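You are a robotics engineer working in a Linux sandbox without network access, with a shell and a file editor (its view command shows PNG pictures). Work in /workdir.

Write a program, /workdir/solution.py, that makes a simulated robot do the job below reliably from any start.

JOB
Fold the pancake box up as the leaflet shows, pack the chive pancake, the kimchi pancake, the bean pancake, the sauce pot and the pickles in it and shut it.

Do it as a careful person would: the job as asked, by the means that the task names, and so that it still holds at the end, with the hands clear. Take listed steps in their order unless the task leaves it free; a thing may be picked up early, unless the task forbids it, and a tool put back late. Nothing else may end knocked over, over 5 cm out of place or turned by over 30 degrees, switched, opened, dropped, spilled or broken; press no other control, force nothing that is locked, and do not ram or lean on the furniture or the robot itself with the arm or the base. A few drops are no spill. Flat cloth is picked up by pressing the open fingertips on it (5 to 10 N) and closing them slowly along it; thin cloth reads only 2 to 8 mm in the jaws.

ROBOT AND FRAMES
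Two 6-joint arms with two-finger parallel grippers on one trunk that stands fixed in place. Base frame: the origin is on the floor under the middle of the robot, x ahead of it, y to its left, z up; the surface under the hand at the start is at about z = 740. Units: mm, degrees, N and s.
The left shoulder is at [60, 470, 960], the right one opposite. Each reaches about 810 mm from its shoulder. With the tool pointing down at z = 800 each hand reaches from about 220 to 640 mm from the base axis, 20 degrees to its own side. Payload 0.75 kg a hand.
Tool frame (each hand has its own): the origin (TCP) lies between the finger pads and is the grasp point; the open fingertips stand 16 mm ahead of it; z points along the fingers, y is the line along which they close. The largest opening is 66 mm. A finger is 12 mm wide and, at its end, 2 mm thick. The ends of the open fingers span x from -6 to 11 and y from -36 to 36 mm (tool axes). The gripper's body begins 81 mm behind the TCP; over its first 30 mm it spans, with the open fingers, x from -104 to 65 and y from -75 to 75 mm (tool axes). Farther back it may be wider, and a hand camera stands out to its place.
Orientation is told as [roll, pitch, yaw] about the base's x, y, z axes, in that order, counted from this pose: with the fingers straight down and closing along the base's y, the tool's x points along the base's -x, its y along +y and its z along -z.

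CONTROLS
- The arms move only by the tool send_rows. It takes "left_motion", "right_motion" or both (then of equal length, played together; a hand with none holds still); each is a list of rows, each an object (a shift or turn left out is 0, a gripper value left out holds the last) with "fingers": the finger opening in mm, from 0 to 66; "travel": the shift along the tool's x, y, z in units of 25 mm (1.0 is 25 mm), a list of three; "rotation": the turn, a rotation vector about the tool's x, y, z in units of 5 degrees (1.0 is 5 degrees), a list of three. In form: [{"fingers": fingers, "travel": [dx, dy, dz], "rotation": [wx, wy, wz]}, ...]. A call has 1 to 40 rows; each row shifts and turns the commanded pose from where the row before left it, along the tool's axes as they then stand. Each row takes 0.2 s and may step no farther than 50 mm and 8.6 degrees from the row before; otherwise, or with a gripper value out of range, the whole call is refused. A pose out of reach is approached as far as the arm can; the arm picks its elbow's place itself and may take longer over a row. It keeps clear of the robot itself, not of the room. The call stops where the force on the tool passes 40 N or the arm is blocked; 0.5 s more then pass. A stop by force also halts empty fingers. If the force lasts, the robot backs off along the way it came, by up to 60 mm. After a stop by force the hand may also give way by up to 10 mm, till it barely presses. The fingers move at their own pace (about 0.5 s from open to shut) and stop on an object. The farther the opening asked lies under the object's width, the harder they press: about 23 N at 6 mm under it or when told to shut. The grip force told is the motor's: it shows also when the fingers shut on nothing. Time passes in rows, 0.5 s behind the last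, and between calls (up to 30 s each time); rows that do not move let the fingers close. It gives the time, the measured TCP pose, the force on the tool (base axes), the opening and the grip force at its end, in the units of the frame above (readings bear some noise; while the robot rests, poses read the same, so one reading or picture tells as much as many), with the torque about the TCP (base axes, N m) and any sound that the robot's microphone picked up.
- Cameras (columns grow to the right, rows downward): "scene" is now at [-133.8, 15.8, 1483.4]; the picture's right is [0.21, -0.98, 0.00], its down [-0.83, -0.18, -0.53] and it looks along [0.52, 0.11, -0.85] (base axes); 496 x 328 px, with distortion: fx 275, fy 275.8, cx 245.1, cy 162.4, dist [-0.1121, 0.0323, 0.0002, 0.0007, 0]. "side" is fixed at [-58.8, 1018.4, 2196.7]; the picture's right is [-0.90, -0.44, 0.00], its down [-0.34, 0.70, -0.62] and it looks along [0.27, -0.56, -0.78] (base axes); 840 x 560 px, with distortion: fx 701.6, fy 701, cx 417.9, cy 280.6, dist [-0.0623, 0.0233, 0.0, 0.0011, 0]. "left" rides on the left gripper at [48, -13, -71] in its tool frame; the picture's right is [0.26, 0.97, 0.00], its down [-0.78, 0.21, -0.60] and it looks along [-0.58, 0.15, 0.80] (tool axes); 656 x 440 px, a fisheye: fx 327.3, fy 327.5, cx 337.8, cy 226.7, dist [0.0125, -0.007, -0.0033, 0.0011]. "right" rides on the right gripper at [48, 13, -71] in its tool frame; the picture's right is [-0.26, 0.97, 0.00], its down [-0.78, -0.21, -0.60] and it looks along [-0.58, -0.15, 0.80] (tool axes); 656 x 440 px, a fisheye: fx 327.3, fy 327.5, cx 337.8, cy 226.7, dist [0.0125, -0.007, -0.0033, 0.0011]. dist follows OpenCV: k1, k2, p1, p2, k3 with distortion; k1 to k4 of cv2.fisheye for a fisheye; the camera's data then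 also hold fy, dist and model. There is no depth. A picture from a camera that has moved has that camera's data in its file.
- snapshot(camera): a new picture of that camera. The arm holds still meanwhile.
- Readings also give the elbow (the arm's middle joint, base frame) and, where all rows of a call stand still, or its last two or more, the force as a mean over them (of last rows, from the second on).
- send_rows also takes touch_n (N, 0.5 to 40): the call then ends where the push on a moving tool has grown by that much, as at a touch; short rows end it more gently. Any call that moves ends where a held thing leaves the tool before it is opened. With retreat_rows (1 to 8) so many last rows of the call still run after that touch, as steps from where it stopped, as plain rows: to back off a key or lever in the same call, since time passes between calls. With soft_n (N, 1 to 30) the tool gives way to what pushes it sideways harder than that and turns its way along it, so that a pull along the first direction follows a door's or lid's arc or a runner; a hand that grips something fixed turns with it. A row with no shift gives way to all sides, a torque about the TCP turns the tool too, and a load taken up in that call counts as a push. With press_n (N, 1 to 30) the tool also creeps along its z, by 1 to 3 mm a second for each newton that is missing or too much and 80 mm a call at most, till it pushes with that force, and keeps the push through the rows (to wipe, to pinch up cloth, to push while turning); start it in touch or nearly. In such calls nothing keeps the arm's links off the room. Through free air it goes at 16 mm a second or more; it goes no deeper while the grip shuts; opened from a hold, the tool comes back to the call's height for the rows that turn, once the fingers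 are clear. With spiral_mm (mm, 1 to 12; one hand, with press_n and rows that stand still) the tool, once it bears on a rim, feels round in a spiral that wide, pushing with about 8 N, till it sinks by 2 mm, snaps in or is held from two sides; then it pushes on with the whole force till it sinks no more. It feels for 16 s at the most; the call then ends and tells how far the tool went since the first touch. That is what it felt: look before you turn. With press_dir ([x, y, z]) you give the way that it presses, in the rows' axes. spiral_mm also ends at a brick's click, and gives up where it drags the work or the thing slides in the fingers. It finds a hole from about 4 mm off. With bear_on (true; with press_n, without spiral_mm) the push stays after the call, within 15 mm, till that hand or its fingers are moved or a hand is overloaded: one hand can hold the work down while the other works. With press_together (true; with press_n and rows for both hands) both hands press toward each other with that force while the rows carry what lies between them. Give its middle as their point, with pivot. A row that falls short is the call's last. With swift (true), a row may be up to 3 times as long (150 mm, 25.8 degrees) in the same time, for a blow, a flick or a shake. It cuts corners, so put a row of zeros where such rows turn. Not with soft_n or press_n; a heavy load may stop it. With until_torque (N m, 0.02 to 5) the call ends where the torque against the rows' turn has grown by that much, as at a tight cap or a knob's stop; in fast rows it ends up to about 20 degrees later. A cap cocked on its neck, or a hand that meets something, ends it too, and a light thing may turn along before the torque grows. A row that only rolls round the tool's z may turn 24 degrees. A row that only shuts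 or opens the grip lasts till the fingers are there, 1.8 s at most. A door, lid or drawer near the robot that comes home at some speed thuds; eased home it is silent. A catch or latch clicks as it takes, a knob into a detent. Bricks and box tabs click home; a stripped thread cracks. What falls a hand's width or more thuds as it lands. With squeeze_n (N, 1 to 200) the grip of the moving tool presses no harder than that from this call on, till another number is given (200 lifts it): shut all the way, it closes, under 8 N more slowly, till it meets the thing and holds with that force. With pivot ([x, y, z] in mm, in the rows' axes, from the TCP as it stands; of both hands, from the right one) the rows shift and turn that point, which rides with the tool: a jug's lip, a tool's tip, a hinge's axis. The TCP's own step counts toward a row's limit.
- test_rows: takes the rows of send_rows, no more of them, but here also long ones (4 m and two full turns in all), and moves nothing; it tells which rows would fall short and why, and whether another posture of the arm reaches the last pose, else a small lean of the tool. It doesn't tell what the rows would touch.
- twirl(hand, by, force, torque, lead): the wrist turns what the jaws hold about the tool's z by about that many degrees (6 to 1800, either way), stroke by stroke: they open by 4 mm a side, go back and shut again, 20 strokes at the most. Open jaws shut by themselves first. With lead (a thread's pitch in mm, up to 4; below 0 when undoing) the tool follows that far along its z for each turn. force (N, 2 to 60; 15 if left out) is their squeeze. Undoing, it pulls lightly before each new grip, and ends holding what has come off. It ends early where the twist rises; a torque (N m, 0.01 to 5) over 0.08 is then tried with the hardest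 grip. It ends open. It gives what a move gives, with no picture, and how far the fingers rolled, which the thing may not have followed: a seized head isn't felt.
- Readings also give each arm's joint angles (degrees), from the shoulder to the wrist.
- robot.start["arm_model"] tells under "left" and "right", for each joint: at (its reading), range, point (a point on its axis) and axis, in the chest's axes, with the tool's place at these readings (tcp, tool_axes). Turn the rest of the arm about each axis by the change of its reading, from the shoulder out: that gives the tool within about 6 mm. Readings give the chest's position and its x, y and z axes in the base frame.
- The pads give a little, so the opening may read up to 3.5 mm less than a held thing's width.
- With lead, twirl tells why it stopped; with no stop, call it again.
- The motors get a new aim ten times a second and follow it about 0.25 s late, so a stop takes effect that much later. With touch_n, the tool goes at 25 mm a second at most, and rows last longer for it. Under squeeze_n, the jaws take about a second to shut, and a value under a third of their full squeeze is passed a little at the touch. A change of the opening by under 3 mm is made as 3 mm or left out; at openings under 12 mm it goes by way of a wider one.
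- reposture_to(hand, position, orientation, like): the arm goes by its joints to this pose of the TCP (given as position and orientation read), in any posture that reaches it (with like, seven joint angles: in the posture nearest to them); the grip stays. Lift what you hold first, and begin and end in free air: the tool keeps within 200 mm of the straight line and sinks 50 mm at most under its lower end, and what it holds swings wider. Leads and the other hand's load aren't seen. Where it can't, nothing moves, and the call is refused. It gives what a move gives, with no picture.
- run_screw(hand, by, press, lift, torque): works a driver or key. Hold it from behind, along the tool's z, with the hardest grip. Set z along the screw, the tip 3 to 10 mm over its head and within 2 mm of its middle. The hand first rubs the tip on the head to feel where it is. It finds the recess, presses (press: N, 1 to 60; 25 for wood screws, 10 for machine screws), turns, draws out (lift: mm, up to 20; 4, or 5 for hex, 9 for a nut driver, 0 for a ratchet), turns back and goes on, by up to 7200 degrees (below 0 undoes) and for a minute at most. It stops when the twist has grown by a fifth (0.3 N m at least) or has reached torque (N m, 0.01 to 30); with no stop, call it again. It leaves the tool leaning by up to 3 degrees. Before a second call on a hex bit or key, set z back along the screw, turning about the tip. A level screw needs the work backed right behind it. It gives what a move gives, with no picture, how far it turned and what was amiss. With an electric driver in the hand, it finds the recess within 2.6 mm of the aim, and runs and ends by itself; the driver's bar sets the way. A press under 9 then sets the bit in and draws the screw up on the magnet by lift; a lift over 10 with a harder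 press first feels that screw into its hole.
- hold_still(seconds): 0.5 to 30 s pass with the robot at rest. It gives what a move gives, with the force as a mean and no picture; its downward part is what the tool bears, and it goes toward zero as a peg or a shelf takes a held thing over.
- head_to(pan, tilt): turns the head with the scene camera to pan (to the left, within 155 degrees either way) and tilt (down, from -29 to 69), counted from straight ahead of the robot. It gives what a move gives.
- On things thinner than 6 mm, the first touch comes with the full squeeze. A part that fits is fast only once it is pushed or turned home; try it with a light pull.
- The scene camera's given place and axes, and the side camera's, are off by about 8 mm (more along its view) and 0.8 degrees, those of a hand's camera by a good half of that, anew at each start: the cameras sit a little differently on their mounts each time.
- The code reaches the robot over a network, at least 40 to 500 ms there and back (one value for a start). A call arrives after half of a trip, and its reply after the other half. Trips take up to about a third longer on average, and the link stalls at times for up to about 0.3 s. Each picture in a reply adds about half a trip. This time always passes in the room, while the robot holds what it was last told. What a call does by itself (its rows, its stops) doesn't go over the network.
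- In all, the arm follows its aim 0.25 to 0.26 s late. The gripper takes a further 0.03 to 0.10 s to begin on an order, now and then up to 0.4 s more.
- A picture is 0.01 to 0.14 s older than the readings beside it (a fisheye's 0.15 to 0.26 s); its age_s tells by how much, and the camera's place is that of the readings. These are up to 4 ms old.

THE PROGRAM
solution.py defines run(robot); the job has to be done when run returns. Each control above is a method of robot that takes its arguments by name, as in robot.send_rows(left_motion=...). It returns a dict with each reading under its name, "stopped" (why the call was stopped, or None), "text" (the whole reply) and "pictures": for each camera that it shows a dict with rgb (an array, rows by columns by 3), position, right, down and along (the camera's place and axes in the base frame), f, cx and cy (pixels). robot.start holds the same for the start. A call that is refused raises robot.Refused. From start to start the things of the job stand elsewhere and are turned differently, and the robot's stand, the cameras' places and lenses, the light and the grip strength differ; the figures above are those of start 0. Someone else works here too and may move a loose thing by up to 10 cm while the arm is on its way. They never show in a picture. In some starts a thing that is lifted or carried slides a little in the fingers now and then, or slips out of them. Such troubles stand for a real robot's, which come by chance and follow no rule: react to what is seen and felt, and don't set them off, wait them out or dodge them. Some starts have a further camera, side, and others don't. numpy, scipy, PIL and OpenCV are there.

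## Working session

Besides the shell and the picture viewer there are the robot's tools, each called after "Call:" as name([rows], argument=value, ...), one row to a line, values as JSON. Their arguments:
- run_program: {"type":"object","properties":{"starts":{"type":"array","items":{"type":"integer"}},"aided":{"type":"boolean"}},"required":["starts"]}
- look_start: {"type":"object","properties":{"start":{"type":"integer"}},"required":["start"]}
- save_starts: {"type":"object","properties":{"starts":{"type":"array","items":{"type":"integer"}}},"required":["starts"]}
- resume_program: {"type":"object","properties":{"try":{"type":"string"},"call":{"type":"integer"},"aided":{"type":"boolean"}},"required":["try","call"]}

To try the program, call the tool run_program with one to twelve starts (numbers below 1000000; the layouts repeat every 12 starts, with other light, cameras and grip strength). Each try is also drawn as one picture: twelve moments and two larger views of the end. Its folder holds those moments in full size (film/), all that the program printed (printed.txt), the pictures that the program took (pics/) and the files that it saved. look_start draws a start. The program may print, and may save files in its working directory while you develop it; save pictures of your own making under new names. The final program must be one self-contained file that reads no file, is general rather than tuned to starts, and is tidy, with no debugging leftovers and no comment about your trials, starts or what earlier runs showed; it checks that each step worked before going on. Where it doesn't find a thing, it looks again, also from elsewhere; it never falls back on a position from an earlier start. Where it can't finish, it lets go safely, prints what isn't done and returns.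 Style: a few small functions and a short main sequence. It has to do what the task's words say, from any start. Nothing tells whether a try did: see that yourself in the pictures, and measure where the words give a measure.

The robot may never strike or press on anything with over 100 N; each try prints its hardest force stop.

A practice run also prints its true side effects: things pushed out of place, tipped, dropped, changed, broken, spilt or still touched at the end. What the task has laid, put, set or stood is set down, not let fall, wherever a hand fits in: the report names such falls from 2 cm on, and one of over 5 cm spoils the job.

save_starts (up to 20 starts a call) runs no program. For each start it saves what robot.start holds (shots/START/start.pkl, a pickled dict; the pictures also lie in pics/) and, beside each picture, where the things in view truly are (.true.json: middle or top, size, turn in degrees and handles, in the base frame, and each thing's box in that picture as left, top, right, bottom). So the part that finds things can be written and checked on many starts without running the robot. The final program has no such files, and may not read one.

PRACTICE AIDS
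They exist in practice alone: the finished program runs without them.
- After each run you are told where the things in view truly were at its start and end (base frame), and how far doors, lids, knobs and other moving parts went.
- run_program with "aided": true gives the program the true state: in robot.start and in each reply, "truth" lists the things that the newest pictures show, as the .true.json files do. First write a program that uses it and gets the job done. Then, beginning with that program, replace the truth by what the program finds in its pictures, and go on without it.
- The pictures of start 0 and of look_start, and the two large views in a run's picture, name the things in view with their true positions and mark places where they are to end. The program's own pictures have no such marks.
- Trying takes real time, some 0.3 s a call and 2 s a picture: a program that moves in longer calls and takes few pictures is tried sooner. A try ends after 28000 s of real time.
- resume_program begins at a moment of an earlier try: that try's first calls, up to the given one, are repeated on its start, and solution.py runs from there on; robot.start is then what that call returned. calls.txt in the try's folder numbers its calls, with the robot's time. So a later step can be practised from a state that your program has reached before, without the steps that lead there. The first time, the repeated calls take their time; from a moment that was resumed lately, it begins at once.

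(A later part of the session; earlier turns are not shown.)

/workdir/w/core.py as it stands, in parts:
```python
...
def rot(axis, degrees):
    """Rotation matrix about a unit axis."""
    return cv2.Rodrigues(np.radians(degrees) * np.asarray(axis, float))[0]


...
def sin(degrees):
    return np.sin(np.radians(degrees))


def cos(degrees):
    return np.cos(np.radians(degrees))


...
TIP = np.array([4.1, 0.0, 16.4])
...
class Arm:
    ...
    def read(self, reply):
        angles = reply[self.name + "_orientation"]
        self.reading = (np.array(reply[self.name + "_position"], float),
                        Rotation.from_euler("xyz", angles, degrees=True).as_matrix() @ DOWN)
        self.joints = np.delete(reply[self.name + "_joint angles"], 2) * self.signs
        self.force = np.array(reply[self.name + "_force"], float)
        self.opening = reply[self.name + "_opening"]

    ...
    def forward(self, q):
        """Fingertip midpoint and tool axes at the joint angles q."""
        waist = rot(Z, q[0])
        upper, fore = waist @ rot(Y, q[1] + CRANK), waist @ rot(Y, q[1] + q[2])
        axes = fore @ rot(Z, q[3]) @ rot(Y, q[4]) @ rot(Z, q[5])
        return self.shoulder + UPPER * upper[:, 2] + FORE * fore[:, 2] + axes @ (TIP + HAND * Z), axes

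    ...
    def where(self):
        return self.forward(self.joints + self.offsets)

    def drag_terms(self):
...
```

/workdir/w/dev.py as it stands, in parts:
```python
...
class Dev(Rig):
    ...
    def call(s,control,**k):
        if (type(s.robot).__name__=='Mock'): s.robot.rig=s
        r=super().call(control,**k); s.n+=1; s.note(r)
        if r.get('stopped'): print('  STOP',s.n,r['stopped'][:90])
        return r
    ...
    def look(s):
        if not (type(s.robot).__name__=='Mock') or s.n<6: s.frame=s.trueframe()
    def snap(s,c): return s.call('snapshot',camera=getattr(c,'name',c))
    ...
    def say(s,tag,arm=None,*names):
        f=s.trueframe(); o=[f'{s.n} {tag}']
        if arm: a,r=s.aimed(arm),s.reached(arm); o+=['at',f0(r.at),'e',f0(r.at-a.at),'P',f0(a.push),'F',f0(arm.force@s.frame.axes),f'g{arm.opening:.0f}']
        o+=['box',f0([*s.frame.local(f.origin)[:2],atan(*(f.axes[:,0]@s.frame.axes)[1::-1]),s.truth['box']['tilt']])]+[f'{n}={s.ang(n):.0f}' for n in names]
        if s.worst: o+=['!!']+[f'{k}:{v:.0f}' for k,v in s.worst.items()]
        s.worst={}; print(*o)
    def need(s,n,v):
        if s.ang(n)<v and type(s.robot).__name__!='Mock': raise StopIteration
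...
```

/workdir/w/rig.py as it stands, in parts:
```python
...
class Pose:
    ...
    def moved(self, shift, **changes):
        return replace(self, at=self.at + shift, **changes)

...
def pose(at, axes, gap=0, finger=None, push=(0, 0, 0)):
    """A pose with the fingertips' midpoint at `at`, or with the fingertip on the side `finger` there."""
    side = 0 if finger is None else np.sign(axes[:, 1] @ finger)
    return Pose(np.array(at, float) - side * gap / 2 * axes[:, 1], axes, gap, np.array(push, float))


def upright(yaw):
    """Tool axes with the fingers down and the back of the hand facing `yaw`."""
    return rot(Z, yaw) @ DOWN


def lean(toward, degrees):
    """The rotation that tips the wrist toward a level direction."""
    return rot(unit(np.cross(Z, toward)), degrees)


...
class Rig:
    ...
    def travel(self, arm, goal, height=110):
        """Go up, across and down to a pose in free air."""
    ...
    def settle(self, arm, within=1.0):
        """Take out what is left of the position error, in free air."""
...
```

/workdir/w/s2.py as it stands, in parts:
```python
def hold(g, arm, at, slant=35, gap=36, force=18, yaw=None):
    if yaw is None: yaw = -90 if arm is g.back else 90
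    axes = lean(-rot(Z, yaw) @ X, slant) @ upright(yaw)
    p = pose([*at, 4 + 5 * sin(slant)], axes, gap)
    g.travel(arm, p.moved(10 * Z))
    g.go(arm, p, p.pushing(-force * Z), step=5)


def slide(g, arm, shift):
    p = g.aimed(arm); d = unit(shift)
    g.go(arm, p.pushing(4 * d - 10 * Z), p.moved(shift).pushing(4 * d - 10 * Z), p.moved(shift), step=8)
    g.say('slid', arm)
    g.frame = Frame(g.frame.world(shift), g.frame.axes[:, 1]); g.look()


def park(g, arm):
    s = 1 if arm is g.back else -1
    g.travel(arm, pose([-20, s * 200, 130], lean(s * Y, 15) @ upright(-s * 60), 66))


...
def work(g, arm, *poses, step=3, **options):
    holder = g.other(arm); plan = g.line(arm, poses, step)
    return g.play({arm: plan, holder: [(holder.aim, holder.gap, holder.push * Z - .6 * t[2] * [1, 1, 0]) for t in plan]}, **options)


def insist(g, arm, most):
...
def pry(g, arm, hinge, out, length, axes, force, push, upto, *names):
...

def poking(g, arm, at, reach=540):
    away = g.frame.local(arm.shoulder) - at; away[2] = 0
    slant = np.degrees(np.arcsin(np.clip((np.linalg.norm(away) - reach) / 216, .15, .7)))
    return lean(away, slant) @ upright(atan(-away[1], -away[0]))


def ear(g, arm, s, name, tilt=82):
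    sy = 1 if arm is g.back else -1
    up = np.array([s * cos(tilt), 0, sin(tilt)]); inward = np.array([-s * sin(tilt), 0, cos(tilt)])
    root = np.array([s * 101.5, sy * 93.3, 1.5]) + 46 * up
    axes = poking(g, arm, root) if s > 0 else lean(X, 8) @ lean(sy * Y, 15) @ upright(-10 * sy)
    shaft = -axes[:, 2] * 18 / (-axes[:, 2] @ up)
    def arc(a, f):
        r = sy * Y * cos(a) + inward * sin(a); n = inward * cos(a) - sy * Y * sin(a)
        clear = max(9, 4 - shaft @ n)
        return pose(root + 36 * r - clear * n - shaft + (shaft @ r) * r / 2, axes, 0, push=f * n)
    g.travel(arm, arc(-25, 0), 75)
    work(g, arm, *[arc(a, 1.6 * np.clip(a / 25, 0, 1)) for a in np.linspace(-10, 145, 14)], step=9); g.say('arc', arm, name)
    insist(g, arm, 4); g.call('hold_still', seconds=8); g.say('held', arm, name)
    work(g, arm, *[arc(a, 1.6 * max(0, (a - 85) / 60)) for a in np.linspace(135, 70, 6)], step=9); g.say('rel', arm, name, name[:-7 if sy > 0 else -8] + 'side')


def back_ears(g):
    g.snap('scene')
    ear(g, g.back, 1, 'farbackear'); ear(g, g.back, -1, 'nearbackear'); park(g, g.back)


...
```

```bash
cd /workdir/w; python3 - <<'E'
s=open('core.py').read()
s=s.replace("""        return self.forward(self.joints + self.offsets)
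""","""        \"\"\"True fingertip midpoint and tool axes; the pose reading is finer than the joints' readings.\"\"\"
        (tip, axes), (read_tip, read_axes) = self.forward(self.joints + self.offsets), self.forward(self.joints)
        tcp, fine_axes = self.reading
        return tip + tcp + fine_axes @ TIP - read_tip, axes @ read_axes.T @ fine_axes
""")
open('core.py','w').write(s)
s=open('s2.py').read()
a=s.index("def pry");b=s.index("def poking")
s=s[:a]+'''def pry(g, arm, hinge, out, length, axes, force, push, upto, *names, L=28):
    low = 1.2 + 5 * abs(axes[2, 0])
    def fing(d, z, slope, f=(0, 0)):
        return pose(hinge + out * d + (z + low) * Z, lean(out, slope) @ axes, 66, out, -f[0] * out + f[1] * Z)
    r = length - 2
    g.travel(arm, fing(length + 6, 10, 10)); g.settle(arm)
    work(g, arm, fing(length + 6, 0, 10, (0, -3)), fing(r, 0, 10, (.55 * push, -1)), fing(r, 7, 10, (.6 * push, 1)), step=2); g.say('up', arm, *names)
    work(g, arm, fing(r, 5, 10), fing(length + 4, 4, 10), fing(length + 4, 0, 10, (0, -3))); g.say('dn', arm, *names)
    work(g, arm, fing(r, 0, 10, (.8 * push, -1)), fing(r, 0, 10, (push, 0)), fing(r, 2, L, (push, 1))); g.say('in', arm, *names)
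    work(g, arm, *[fing(r * cos(b), r * sin(b), L, (push * min(1, 1.4 - b / 70), force * min(b / 20, 1) * (1 - b / 90))) for b in range(5, upto + 1, 5)], step=5, wait=5); g.say('lift', arm, *names)
    work(g, arm, fing(r * cos(upto * .7), r * sin(upto * .7), L, (push / 3, force / 4)), fing(r, r * sin(upto / 2), L - 10), fing(length + 6, r * sin(upto / 2), 10), step=5); g.say('rel', arm, *names)
    g.look(); g.need(names[0], 8)


def side(g, arm, s, slant, name):
    hinge, out, axes = np.array([s * 101.5, 30, 0]), s * X, lean(Y, slant) @ upright(-90)
    pry(g, arm, hinge, out, 48.2, axes, 7, 10, 45, name)
    def arc(a, f):
        e = np.array([48.2 * cos(a) + 1.5 * sin(a), 1.5 + 48.2 * sin(a) - 1.5 * cos(a)]); b = max(a, 57)
        d, z = e - 13 * np.array([cos(b), sin(b)]); r = np.interp(a, [30, 70], [.7, 0]) * f
        return pose(hinge + out * d + (z + 5 * sin(slant)) * Z, lean(out, 8) @ axes, 0, None, -out * (f * sin(a) + r * cos(a)) + Z * (f * cos(a) - r * sin(a)))
    g.travel(arm, arc(18, 0).moved(6 * out), 45)
    work(g, arm, arc(18, 0), *[arc(a, 6.5 * min(1, (a - 18) / 25)) for a in np.linspace(22, 138, 14)], step=6); g.say('arc', arm, name)
    insist(g, arm, 10); g.say('ins', arm, name)
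    g.call('hold_still', seconds=30 if s > 0 else 8); g.say('held', arm, name)
    work(g, arm, *[arc(a, 6.5 * max(0, (a - 82) / 56)) for a in np.linspace(130, 55, 8)], step=6); g.say('rel', arm, name); g.need(name, 60)
    park(g, arm)


def near_side(g):
    hold(g, g.front, (-35, 15), 35, 0)
    g.snap('scene')
    side(g, g.back, -1, 20, 'nearside')


def far_side(g):
    hold(g, g.front, (35, 15), 35, 0)
    slide(g, g.front, -85 * X); g.snap('scene')
    side(g, g.back, 1, 38, 'farside')


'''+s[b:]
s=s.replace("""def back_ears(g):
    g.snap('scene')
""","""def back_ears(g):
    hold(g, g.front, (0, -30), 40, 36)
    slide(g, g.front, 60 * X); g.snap('scene')
""")
open('s2.py','w').write(s)
E
sed -i "s/{s.ang(n):.0f}/{s.ang(n):.3g}/" dev.py
python3 mk.py s2.py dry=7 | grep -E '!!|REF' | sed 's/ e 0,0,0.*box/ /'
```

```text
15 up at -115,30,16  0,0,0,0 nearside=0 !! hands:7
16 dn at -121,30,9  0,0,0,0 nearside=0 !! hands:15
17 in at -119,30,20  0,0,0,0 nearside=0 !! hands:19
18 lift at -105,30,51  0,0,0,0 nearside=0 !! hands:22
19 rel at -123,30,26  0,0,0,0 nearside=0 !! hands:12
23 arc at -76,30,28  0,0,0,0 nearside=0 !! hands:1
25 rel at -123,30,31  0,0,0,0 nearside=0 !! hands:1
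27 == near_side box 0,0,0,0 !! hands:3
32 slid at -50,15,7  0,0,0,0 !! Freach:-0 Fq2:-2
36 up at 115,30,17  85,0,0,0 farside=nan !! hands:22
44 arc at 76,30,29  85,0,0,0 farside=nan !! hands:16
46 rel at 123,30,32  85,0,0,0 farside=nan !! hands:19
48 == far_side box 85,0,0,0 !! hands:16
76 arc at 83,-68,32  25,0,0,0 farfrontear=nan !! Fleaf:-4
```

Call:
run_program(starts=[7], aided=true)

```text
start 7: the program ran to its end; ended at 107 s after 43 calls; force stops 0; side effects: none; picture: runs/020_start7/film.png
truly, at the start (base frame, mm): pancake box middle [477.0, -37.0, 741.0], turned 20.0 degrees; chive pancake middle [349.0, 373.0, 748.0], turned -29.0 degrees; pancake box inside top [476.0, -35.0, 743.0], turned 20.0 degrees; kimchi pancake middle [580.0, 500.0, 748.0], turned -153.0 degrees; bean pancake middle [636.0, 223.0, 748.0], turned -170.0 degrees; sauce pot middle [712.0, -292.0, 752.0], turned 151.0 degrees; pickles middle [528.0, -303.0, 752.0], turned 162.0 degrees; pancake box lid flap middle [356.0, 289.0, 741.0], turned to 0.0 degrees (shut 90.0, open 0.0); pancake box lid middle [395.0, 185.0, 741.0], turned to 0.0 degrees (shut 90.0, open 0.0); pancake box right lid wing middle [502.0, 228.0, 741.0], turned to 0.0 degrees (shut 90.0, open 0.0); pancake box left lid wing middle [285.0, 148.0, 741.0], turned to 0.0 degrees (shut 90.0, open 0.0); pancake box back wall middle [435.0, 77.0, 741.0], turned to -0.0 degrees (shut 90.0, open 0.0); pancake box left side middle [359.0, -80.0, 741.0], turned to 0.0 degrees (shut 90.0, open 0.0); pancake box right back ear middle [553.0, 120.0, 741.0], turned to 0.0 degrees (shut 90.0, open 0.0); pancake box left back ear middle [317.0, 32.0, 741.0], turned to 0.0 degrees (shut 90.0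, open 0.0); pancake box left front ear middle [401.0, -195.0, 741.0], turned to -0.0 degrees (shut 90.0, open 0.0)
truly, at the end (base frame, mm): pancake box middle [438.0, -53.0, 742.0], turned 16.0 degrees; chive pancake middle [349.0, 373.0, 748.0], turned -29.0 degrees; pancake box inside top [437.0, -51.0, 743.0], turned 16.0 degrees; kimchi pancake middle [580.0, 500.0, 748.0], turned -153.0 degrees; bean pancake middle [636.0, 223.0, 748.0], turned -170.0 degrees; sauce pot middle [712.0, -292.0, 752.0], turned 151.0 degrees; pickles middle [528.0, -303.0, 752.0], turned 162.0 degrees; pancake box right side middle [559.0, -19.0, 742.0], turned to -0.0 degrees (shut 90.0, open 0.0); pancake box right back ear middle [526.0, 97.0, 742.0], turned to 0.0 degrees (shut 90.0, open 0.0); pancake box left side middle [336.0, -81.0, 765.0], turned to 81.0 degrees (shut 90.0, open 0.0); pancake box back wall middle [405.0, 63.0, 742.0], turned to -0.0 degrees (shut 90.0, open 0.0); pancake box front wall middle [470.0, -169.0, 742.0], turned to 0.0 degrees (shut 90.0, open 0.0); pancake box left back ear middle [304.0, 34.0, 765.0], turned to -1.0 degrees (shut 90.0, open 0.0); pancake box left front ear middle [369.0, -199.0, 765.0], turned to -1.0 degrees (shut 90.0, open 0.0); pancake box wall top middle [478.0, -196.0, 742.0], turned to 0.0 degrees (shut 90.0, open 0.0); pancake box right front ear middle [592.0, -137.0, 742.0], turned to 0.0 degrees (shut 90.0, open 0.0)
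truly, parts that move: pancake box lid flap turns from 90 (shut) to 0 (open) degrees: 0 at the start, 0 to 0 on the way, 0 at the end; pancake box lid turns from 90 (shut) to 0 (open) degrees: 0 at the start, 0 to 0 on the way, 0 at the end; pancake box right lid wing turns from 90 (shut) to 0 (open) degrees: 0 at the start, 0 to 0 on the way, 0 at the end; pancake box left lid wing turns from 90 (shut) to 0 (open) degrees: 0 at the start, 0 to 0 on the way, 0 at the end; pancake box back wall turns from 90 (shut) to 0 (open) degrees: -0 at the start, -0 to -0 on the way, -0 at the end; pancake box left side turns from 90 (shut) to 0 (open) degrees: 0 at the start, 0 to 137.6 on the way, 81 at the end; pancake box right back ear turns from 90 (shut) to 0 (open) degrees: 0 at the start, 0 to 0 on the way, 0 at the end; pancake box left back ear turns from 90 (shut) to 0 (open) degrees: 0 at the start, -6.5 to 0 on the way, -1 at the end
8 == warm box 0,0,0,0
15 up at -115,31,13 e 0,1,-3 P 6,0,1 F -5,-5,-7 g66 box 0,0,0,0 nearside=4.1
16 dn at -119,32,9 e 2,2,0 P 0,0,-3 F 0,2,11 g66 box 0,0,0,0 nearside=1.2
17 in at -118,31,22 e 0,1,2 P 10,0,1 F -9,1,1 g66 box 0,0,0,0 nearside=4.5
18 lift at -107,30,51 e -2,0,0 P 8,0,4 F -6,-7,-6 g66 box 0,0,0,0 nearside=41.8
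19 rel at -123,30,27 e 0,0,1 P 0,0,0 F -2,8,3 g66 box 0,0,0,0 nearside=18.1
23 arc at -75,31,30 e 1,1,2 P 4,0,-5 F -5,9,9 g0 box 0,0,0,0 nearside=136
23 ins at -75,31,30 e 1,1,2 P 4,0,-5 F -5,9,9 g0 box 0,0,0,0 nearside=136
24 held at -75,31,29 e 1,1,1 P 4,0,-5 F -4,8,9 g0 box 0,0,0,0 nearside=138
25 rel at -123,31,32 e 1,1,1 P 0,0,0 F 1,-2,3 g0 box 0,0,0,0 nearside=81.3
27 == near_side box 0,0,0,0
32 slid at -54,19,21 e -4,4,15 P 0,0,-18 F 7,2,-4 g0 box 0,1,0,0
39 up at 88,21,14 e -27,-9,-3 P -6,0,1 F 8,-12,-5 g66 box -31,-3,-3,0 farside=-0
40 dn at 121,31,9 e 0,1,-1 P 0,0,-3 F -11,13,8 g65 box -31,-3,-3,0 farside=-0
41 in at 73,12,16 e -34,-30,-7 P -10,0,1 F -7,9,4 g66 box -42,-4,-4,0 farside=-0
42 lift at 61,9,52 e -40,-26,-1 P -8,0,4 F 7,-9,-4 g66 box -42,-3,-4,0 farside=-0
43 rel at 123,22,26 e -1,-8,-2 P 0,0,0 F 9,-11,-4 g66 box -42,-3,-4,0 farside=-0
ABORT
```

```bash
cd /workdir/w; python3 - <<'E'
s=open('s2.py').read()
s=s.replace("axes = lean(-rot(Z, yaw) @ X, slant) @ upright(yaw)","axes = lean(Y if arm is g.back else -Y, slant) @ upright(yaw)")
s=s.replace("s * 101.5, 30, 0","s * 101.5, 45, 0").replace("hold(g, g.front, (-35, 15), 35, 0)","hold(g, g.front, (-35, 0), 36, 0, yaw=65)")
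s=s.replace("""    hold(g, g.front, (35, 15), 35, 0)
    slide(g, g.front, -85 * X); g.snap('scene')""","""    slide(g, g.front, -85 * X)
    hold(g, g.front, (35, 0), 36, 0, yaw=105); g.snap('scene'); g.look()""")
s=s.replace("slide(g, g.front, 60 * X)","slide(g, g.front, 35 * X)")
s=s.replace("lean(X, 8) @ lean(sy * Y, 15) @ upright(-10 * sy)","lean(X, 15) @ lean(sy * Y, 10) @ upright(-10 * sy)")
open('s2.py','w').write(s)
E
cat > dry.sh <<'E'
python3 mk.py "$@" | grep -E '!!|REF|---|resume|Error|line' | sed 's/ e 0,0,0.*!!/ !!/'
E
sh dry.sh s2.py dry=7
```

```text
--- start 7
23 arc at -76,45,28 !! Bplat:44
63 arc at -82,67,32 !! Bplat:42
```

Call:
run_program(starts=[7], aided=true)

```text
start 7: the program ran to its end; ended at 155 s after 55 calls; force stops 0; side effects: jeon box is still touched; picture: runs/021_start7/film.png
truly, at the start (base frame, mm): pancake box middle [477.0, -37.0, 741.0], turned 20.0 degrees; chive pancake middle [349.0, 373.0, 748.0], turned -29.0 degrees; pancake box inside top [476.0, -35.0, 743.0], turned 20.0 degrees; kimchi pancake middle [580.0, 500.0, 748.0], turned -153.0 degrees; bean pancake middle [636.0, 223.0, 748.0], turned -170.0 degrees; sauce pot middle [712.0, -292.0, 752.0], turned 151.0 degrees; pickles middle [528.0, -303.0, 752.0], turned 162.0 degrees; pancake box lid flap middle [356.0, 289.0, 741.0], turned to 0.0 degrees (shut 90.0, open 0.0); pancake box lid middle [395.0, 185.0, 741.0], turned to 0.0 degrees (shut 90.0, open 0.0); pancake box right lid wing middle [502.0, 228.0, 741.0], turned to 0.0 degrees (shut 90.0, open 0.0); pancake box left lid wing middle [285.0, 148.0, 741.0], turned to 0.0 degrees (shut 90.0, open 0.0); pancake box back wall middle [435.0, 77.0, 741.0], turned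 to -0.0 degrees (shut 90.0, open 0.0); pancake box left side middle [359.0, -80.0, 741.0], turned to 0.0 degrees (shut 90.0, open 0.0); pancake box right back ear middle [553.0, 120.0, 741.0], turned to 0.0 degrees (shut 90.0, open 0.0); pancake box left back ear middle [317.0, 32.0, 741.0], turned to 0.0 degrees (shut 90.0, open 0.0); pancake box left front ear middle [401.0, -195.0, 741.0], turned to -0.0 degrees (shut 90.0, open 0.0)
truly, at the end (base frame, mm): pancake box middle [403.0, -71.0, 741.0], turned 15.0 degrees; chive pancake middle [349.0, 373.0, 748.0], turned -29.0 degrees; pancake box inside top [403.0, -70.0, 743.0], turned 15.0 degrees; kimchi pancake middle [580.0, 500.0, 748.0], turned -153.0 degrees; bean pancake middle [636.0, 223.0, 748.0], turned -170.0 degrees; sauce pot middle [712.0, -292.0, 752.0], turned 151.0 degrees; pickles middle [528.0, -303.0, 752.0], turned 162.0 degrees; pancake box right side middle [524.0, -39.0, 748.0], turned to 14.7 degrees (shut 90.0, open 0.0); pancake box right back ear middle [493.0, 77.0, 748.0], turned to 0.0 degrees (shut 90.0, open 0.0); pancake box front wall middle [434.0, -188.0, 742.0], turned to 0.0 degrees (shut 90.0, open 0.0); pancake box back wall middle [372.0, 46.0, 741.0], turned to 0.0 degrees (shut 90.0, open 0.0); pancake box left side middle [301.0, -98.0, 765.0], turned to 80.9 degrees (shut 90.0, open 0.0); pancake box wall top middle [441.0, -214.0, 742.0], turned to 0.0 degrees (shut 90.0, open 0.0); pancake box right front ear middle [555.0, -158.0, 748.0], turned to 0.0 degrees (shut 90.0, open 0.0); pancake box inner wall middle [448.0, -240.0, 742.0], turned to -0.0 degrees (shut 90.0, open 0.0); pancake box left front ear middle [332.0, -217.0, 765.0], turned to -1.2 degrees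 (shut 90.0, open 0.0)
truly, parts that move: pancake box lid flap turns from 90 (shut) to 0 (open) degrees: 0 at the start, 0 to 0 on the way, 0 at the end; pancake box lid turns from 90 (shut) to 0 (open) degrees: 0 at the start, 0 to 0 on the way, -0 at the end; pancake box right lid wing turns from 90 (shut) to 0 (open) degrees: 0 at the start, 0 to 0 on the way, 0 at the end; pancake box left lid wing turns from 90 (shut) to 0 (open) degrees: 0 at the start, 0 to 0 on the way, 0 at the end; pancake box back wall turns from 90 (shut) to 0 (open) degrees: -0 at the start, -0 to -0 on the way, 0 at the end; pancake box left side turns from 90 (shut) to 0 (open) degrees: 0 at the start, 0 to 136.7 on the way, 80.9 at the end; pancake box right back ear turns from 90 (shut) to 0 (open) degrees: 0 at the start, 0 to 0 on the way, 0 at the end; pancake box left back ear turns from 90 (shut) to 0 (open) degrees: 0 at the start, -4.5 to 0 on the way, -1.2 at the end
8 == warm box 0,0,0,0
18 up at -115,46,12 e 0,1,-3 P 6,0,1 F -4,-1,-7 g66 box 0,0,0,0 nearside=3.8
19 dn at -121,47,9 e 0,2,0 P 0,0,-3 F 0,0,13 g66 box 0,0,0,0 nearside=1.3
20 in at -119,46,21 e 0,1,0 P 10,0,1 F -8,1,2 g66 box 0,0,0,0 nearside=3.1
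21 lift at -106,46,52 e -1,1,1 P 8,0,4 F -7,-5,-6 g66 box 0,0,0,0 nearside=44.2
22 rel at -123,45,27 e 0,0,1 P 0,0,0 F 0,7,2 g66 box 0,0,0,0 nearside=20.1
26 arc at -79,46,28 e -3,1,0 P 4,0,-5 F -5,8,7 g0 box 0,0,0,0 nearside=135
29 ins at -78,46,27 e -2,1,-1 P 6,0,-6 F -6,4,8 g0 box 0,0,0,0 nearside=136
30 held at -78,46,27 e -2,1,-1 P 6,0,-6 F -5,3,8 g0 box 0,0,0,0 nearside=137
31 rel at -122,46,31 e 1,1,0 P 0,0,0 F -1,2,3 g0 box 0,0,0,0 nearside=81.1
33 == near_side box 0,0,0,0
34 slid at -119,-7,6 e 1,-7,-1 P 0,0,-18 F 4,1,13 g0 box -81,-8,-6,0
45 up at 118,48,14 e 3,3,-3 P -6,0,1 F 14,-9,-8 g66 box 0,0,0,0 farside=5.3
46 dn at 122,46,9 e 0,1,-1 P 0,0,-3 F -7,9,7 g65 box 0,0,1,0 farside=1.2
47 in at 122,48,23 e 3,3,2 P -10,0,1 F 1,7,1 g66 box 0,0,1,0 farside=6.2
48 lift at 108,47,52 e 3,2,0 P -8,0,4 F 16,-10,-7 g66 box -1,0,1,0 farside=46
49 rel at 124,46,24 e 1,1,-4 P 0,0,0 F 9,-11,-5 g66 box -1,0,1,0 farside=17.8
53 arc at 56,45,16 e -20,0,-14 P -4,0,-5 F 6,-9,-5 g0 box 1,0,0,0 farside=14.7
53 ins at 56,45,16 e -20,0,-14 P -4,0,-5 F 6,-9,-5 g0 box 1,0,0,0 farside=14.7
54 held at 56,45,16 e -20,0,-14 P -4,0,-5 F 6,-8,-4 g0 box 1,1,0,0 farside=14.7
55 rel at 122,44,31 e -1,-1,-1 P 0,0,0 F -6,7,3 g0 box 1,1,0,0 farside=14.7
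ABORT
```

```bash
cd /workdir; ls w; wc -l w/core.py w/rig.py w/dev.py w/s2.py w/s1.py
```

```text
Q.pkl
a.png
all.png
b.png
base.py
cal.pkl
cam.py
core.py
dev.py
dry.sh
e1.py
e2.py
e3.py
e4.py
e5.py
e6.py
e7.py
e8.py
e9.py
fing.py
fit0.py
fit1.py
fit2.py
fit3.py
fit4.py
he.npy
left_mount.npy
lg.py
lib0.py
mk.py
prof.py
rig.py
right_mount.npy
s1.py
s2.py
v.py
  147 w/core.py
  165 w/rig.py
   96 w/dev.py
  144 w/s2.py
   62 w/s1.py
  614 total
```

```bash
cd /workdir/w; cat core.py rig.py
```

```text
import cv2
import numpy as np
from dataclasses import dataclass, replace
from scipy.spatial.transform import Rotation

# ---------------------------------------------------------------- geometry

X, Y, Z = np.eye(3)
DOWN = np.diag([-1.0, 1.0, -1.0])
TABLE = 740.0


def rot(axis, degrees):
    """Rotation matrix about a unit axis."""
    return cv2.Rodrigues(np.radians(degrees) * np.asarray(axis, float))[0]


def unit(v):
    return np.asarray(v) / (np.linalg.norm(v, axis=-1, keepdims=True) + 1e-12)


def turn_between(a, b):
    """Rotation vector, in degrees and in the axes a, that takes a to b."""
    return Rotation.from_matrix(a.T @ b).as_rotvec(degrees=True)


def sin(degrees):
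    return np.sin(np.radians(degrees))


def cos(degrees):
    return np.cos(np.radians(degrees))


def atan(y, x):
    return np.degrees(np.arctan2(y, x))


def acos(x):
    return np.degrees(np.arccos(np.clip(x, -1, 1)))


# ---------------------------------------------------------------- arms

UPPER, FORE, HAND, CRANK = 305.9, 300.0, 199.7, 11.3
TIP = np.array([4.1, 0.0, 16.4])
GIVE = np.array([0.6, 0.216, 0.25, 1.5, 0.6, 2.0])  # degrees a joint yields per N m


class Arm:
    """One arm: its kinematics, and commands that allow for friction, sag and load."""

    def __init__(self, name, reply):
        self.name = name
        self.shoulder = np.array([60.0, 470.0 if name == "left" else -470.0, 960.0])
        self.signs = np.array([-1, 1, 1, -1, 1, -1]) if name == "left" else np.ones(6)
        self.offsets = np.zeros(6)
        self.drag = np.array([[.05, .55, .4, .15, .1, .1], [0] * 6, [0, -.1, -.13, -.8, -.5, 0]]).T.copy()
        spread = np.array([[.1, .3, .3, .1, .1, .1], [0, .04, .04, 0, 0, 0], [0, .04, .04, .4, .3, 0]]).T
        self.doubt = np.array([np.diag(s ** 2) for s in spread])
        self.read(reply)
        self.rebase()

    def read(self, reply):
        angles = reply[self.name + "_orientation"]
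        self.reading = (np.array(reply[self.name + "_position"], float),
                        Rotation.from_euler("xyz", angles, degrees=True).as_matrix() @ DOWN)
        self.joints = np.delete(reply[self.name + "_joint angles"], 2) * self.signs
        self.force = np.array(reply[self.name + "_force"], float)
        self.opening = reply[self.name + "_opening"]

    def rebase(self):
        """Take the measured pose as the commanded one, as the robot does after a stop."""
        self.command = self.reading
        self.aim = self.joints + self.offsets
        self.heading, self.trim = np.zeros(6), np.zeros(6)
        self.push = np.zeros(3)
        self.gap = self.opening

    def forward(self, q):
        """Fingertip midpoint and tool axes at the joint angles q."""
        waist = rot(Z, q[0])
        upper, fore = waist @ rot(Y, q[1] + CRANK), waist @ rot(Y, q[1] + q[2])
        axes = fore @ rot(Z, q[3]) @ rot(Y, q[4]) @ rot(Z, q[5])
        return self.shoulder + UPPER * upper[:, 2] + FORE * fore[:, 2] + axes @ (TIP + HAND * Z), axes

    def wrist(self, tip, axes):
        return tip - axes @ (TIP + HAND * Z) - self.shoulder

    def inverse(self, tip, axes, like):
        """The joint angles nearest to `like` that give this pose."""
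        wrist = self.wrist(tip, axes)
        span = np.clip(np.linalg.norm(wrist), 50, UPPER + FORE - 1)
        waist, slope = atan(wrist[1], wrist[0]), acos(unit(wrist)[2])
        upper = slope - acos((UPPER ** 2 + span ** 2 - FORE ** 2) / (2 * UPPER * span))
        fore = slope + acos((FORE ** 2 + span ** 2 - UPPER ** 2) / (2 * FORE * span))
        m = (rot(Z, waist) @ rot(Y, fore)).T @ axes
        roll, pitch, spin = atan(m[1, 2], m[0, 2]), acos(m[2, 2]), atan(m[2, 1], -m[2, 0])
        arm = [waist, upper - CRANK, fore - upper + CRANK]
        flipped = [roll - np.copysign(180, roll), -pitch, spin - np.copysign(180, spin)]
        return min(np.array([arm + [roll, pitch, spin], arm + flipped]), key=lambda q: abs(q - like).sum())

    def jacobian(self, q):
        """Fingertip travel in mm per degree of each joint."""
        tip = self.forward(q)[0]
        return np.array([self.forward(q + step)[0] - tip for step in 0.01 * np.eye(6)]).T * 100

    def compliance(self):
        """Fingertip travel in mm per newton."""
        jacobian = self.jacobian(self.aim)
        return jacobian * GIVE @ jacobian.T * 0.0573

    def where(self):
        """True fingertip midpoint and tool axes; the pose reading is finer than the joints' readings."""
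        (tip, axes), (read_tip, read_axes) = self.forward(self.joints + self.offsets), self.forward(self.joints)
        tcp, fine_axes = self.reading
        return tip + tcp + fine_axes @ TIP - read_tip, axes @ read_axes.T @ fine_axes

    def drag_terms(self):
        """Per joint: the way it moves, that times its load, and its load from gravity."""
        q = self.aim
        fore = rot(Y, q[1] + q[2])
        rolled = fore @ rot(Z, q[3])
        hand = 0.71 * np.cross(Z, rolled @ rot(Y, q[4]) @ Z)
        elbow = 3.75 * sin(q[1] + q[2]) + hand[1]
        load = np.array([0, elbow + 6.45 * sin(q[1] + CRANK), elbow, hand @ fore[:, 2], hand @ rolled[:, 1], 0])
        return np.c_[self.heading, self.heading * abs(load), load]

    def row(self, q, gap, push):
        """The row that brings the joints to q while the fingertips exert `push`."""
        self.heading = np.clip(self.heading + (q - self.aim) / 0.15, -1, 1)
        self.aim, self.gap, self.push = q, gap, push
        lead = (self.drag_terms() * self.drag).sum(1) + GIVE * (push @ self.jacobian(q)) * 0.0573
        tip, axes = self.forward(q - self.offsets + self.trim + lead)
        (old_tcp, old_axes), self.command = self.command, (tip - axes @ TIP, axes)
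        return {"travel": ((self.command[0] - old_tcp) @ old_axes / 25).tolist(),
                "rotation": (turn_between(old_axes, axes) / 5).tolist(), "fingers": float(np.clip(gap, 0, 66))}

    def learn(self):
        """Refine friction and sag from where a move through free air came to rest."""
        tcp, axes = self.command
        lag = self.inverse(tcp + axes @ TIP, axes, self.joints) - self.joints
        for j, terms in enumerate(self.drag_terms()):
            if abs(terms[0]) > 0.99:
                gain = self.doubt[j] @ terms / (terms @ self.doubt[j] @ terms + 0.15 ** 2)
                self.drag[j] += gain * np.clip(lag[j] - terms @ self.drag[j], -0.6, 0.6)
                self.doubt[j] -= np.outer(gain, terms @ self.doubt[j])


# ---------------------------------------------------------------- motion in the box's frame

@dataclass
class Pose:
    """Fingertip midpoint, tool axes, opening and the force to exert, in the box's frame."""
    at: np.ndarray
    axes: np.ndarray
    gap: float
    push: np.ndarray

    def moved(self, shift, **changes):
        return replace(self, at=self.at + shift, **changes)

    def pushing(self, push):
        return replace(self, push=np.array(push, float))

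    def above(self, height):
        return self.moved(max(0, height - self.at[2]) * Z, push=np.zeros(3))


def pose(at, axes, gap=0, finger=None, push=(0, 0, 0)):
    """A pose with the fingertips' midpoint at `at`, or with the fingertip on the side `finger` there."""
    side = 0 if finger is None else np.sign(axes[:, 1] @ finger)
    return Pose(np.array(at, float) - side * gap / 2 * axes[:, 1], axes, gap, np.array(push, float))


def upright(yaw):
    """Tool axes with the fingers down and the back of the hand facing `yaw`."""
    return rot(Z, yaw) @ DOWN


def lean(toward, degrees):
    """The rotation that tips the wrist toward a level direction."""
    return rot(unit(np.cross(Z, toward)), degrees)


class Frame:
    """The box's frame: x away from the robot, y toward the lid, z up; a mirror image if the lid lies right."""

    def __init__(self, origin, toward_lid):
        self.origin = np.array([origin[0], origin[1], TABLE])
        y = unit([toward_lid[0], toward_lid[1], 0])
        self.sense = np.sign(y[1])
        self.axes = np.c_[self.sense * np.cross(y, Z), y, Z]

    def world(self, points):
        return np.asarray(points) @ self.axes.T + self.origin

    def local(self, points):
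        return (points - self.origin) @ self.axes

    def world_pose(self, p):
        return self.world(p.at), self.axes @ p.axes * [1, self.sense, 1]

    def local_pose(self, tip, axes, gap, push):
        return Pose(self.local(tip), self.axes.T @ axes * [1, self.sense, 1], gap, push @ self.axes)


class Rig:
    """Both arms, moved by poses in the box's frame."""

    def __init__(self, robot):
        self.robot = robot
        self.arms = [Arm(name, robot.start) for name in ("left", "right")]
        self.frame = Frame([400, 0], Y)

    @property
    def back(self):
        """The arm on the lid's side."""
        return self.arms[int(self.frame.sense < 0)]

    @property
    def front(self):
        return self.other(self.back)

    def other(self, arm):
        return self.arms[arm is self.arms[0]]

    def call(self, control, **arguments):
        reply = getattr(self.robot, control)(**arguments)
        if "left_position" in reply:
            for arm in self.arms:
                arm.read(reply)
        return reply

    def aimed(self, arm):
        return self.frame.local_pose(*arm.forward(arm.aim), arm.gap, arm.push)

    def reached(self, arm):
        return self.frame.local_pose(*arm.where(), arm.opening, arm.push)

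    def line(self, arm, poses, step):
        """Joint targets, a row each, along straight lines through the poses."""
        q, a, targets = arm.aim, self.aimed(arm), []
        for b in poses:
            turn = turn_between(a.axes, b.axes)
            rows = max(np.linalg.norm(b.at - a.at) / step, np.linalg.norm(turn) / min(step, 6),
                       np.linalg.norm(b.push - a.push) / 3)
            for s in np.linspace(0, 1, int(rows) + 2)[1:]:
                p = Pose(a.at + s * (b.at - a.at), a.axes @ rot(turn, s), 0, 0)
                q = arm.inverse(*self.frame.world_pose(p), q)
                targets.append((q, a.gap + s * (b.gap - a.gap), self.frame.axes @ (a.push + s * (b.push - a.push))))
            a = b
        return targets

    def swing(self, arm, goal):
        """Joint targets that turn the wrist's joints evenly while the fingertips go straight."""
        tip, axes = self.frame.world_pose(goal)
        first, last = arm.aim, arm.inverse(tip, axes, np.array([0, 0, 0, 0, 40, 0]))
        start = arm.forward(first)[0]
        rows = max(np.linalg.norm(tip - start) / 35, abs(last - first).sum() / 9)
        targets = []
        for s in np.linspace(0, 1, int(rows) + 2)[1:]:
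            q = first + s * (last - first)
            for _ in range(4):
                jacobian = arm.jacobian(q)[:, :3]
                miss = start + s * (tip - start) - arm.forward(q)[0]
                q[:3] += np.linalg.solve(jacobian.T @ jacobian + 3 * np.eye(3), jacobian.T @ miss)
            targets.append((q, goal.gap, np.zeros(3)))
        return targets

    def play(self, plans, wait=1, **options):
        """Send the joint targets of one or both arms; tells whether they ran to the end."""
        count = max(map(len, plans.values())) + wait
        rows = {arm.name + "_motion": [arm.row(*plan[min(i, len(plan) - 1)]) for i in range(count)]
                for arm, plan in plans.items()}
        for i in range(0, count, 40):
            if self.call("send_rows", **{key: value[i:i + 40] for key, value in rows.items()}, **options)["stopped"]:
                for arm in plans:
                    arm.rebase()
                return False
        for arm in plans:
            arm.aim = arm.inverse(*arm.forward(arm.aim), arm.joints)
        return True

    def go(self, arm, *poses, step=20, **options):
        return self.play({arm: self.line(arm, poses, step)}, **options)

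    def travel(self, arm, goal, height=110):
        """Go up, across and down to a pose in free air."""
        here = self.aimed(arm)
        if here.at[2] < height - 1:
            self.go(arm, here.above(0), here.above(height))
            arm.learn()
        arm.trim[:] = 0
        self.play({arm: self.swing(arm, goal.above(height))})
        arm.learn()
        if goal.at[2] < height - 1:
            self.go(arm, goal)
            arm.learn()

    def settle(self, arm, within=1.0):
        """Take out what is left of the position error, in free air."""
        goal = arm.aim
        for _ in range(3):
            if np.linalg.norm(arm.where()[0] - arm.forward(goal)[0]) < within:
                break
            arm.aim = arm.joints + arm.offsets
            miss = goal - arm.aim
            miss[3:] = 0
            arm.aim = goal - miss
            arm.trim += np.where(miss * arm.heading > 0, miss, 0) * (abs(arm.heading) > 0.99)
            self.play({arm: [(goal, arm.gap, arm.push)]})
```

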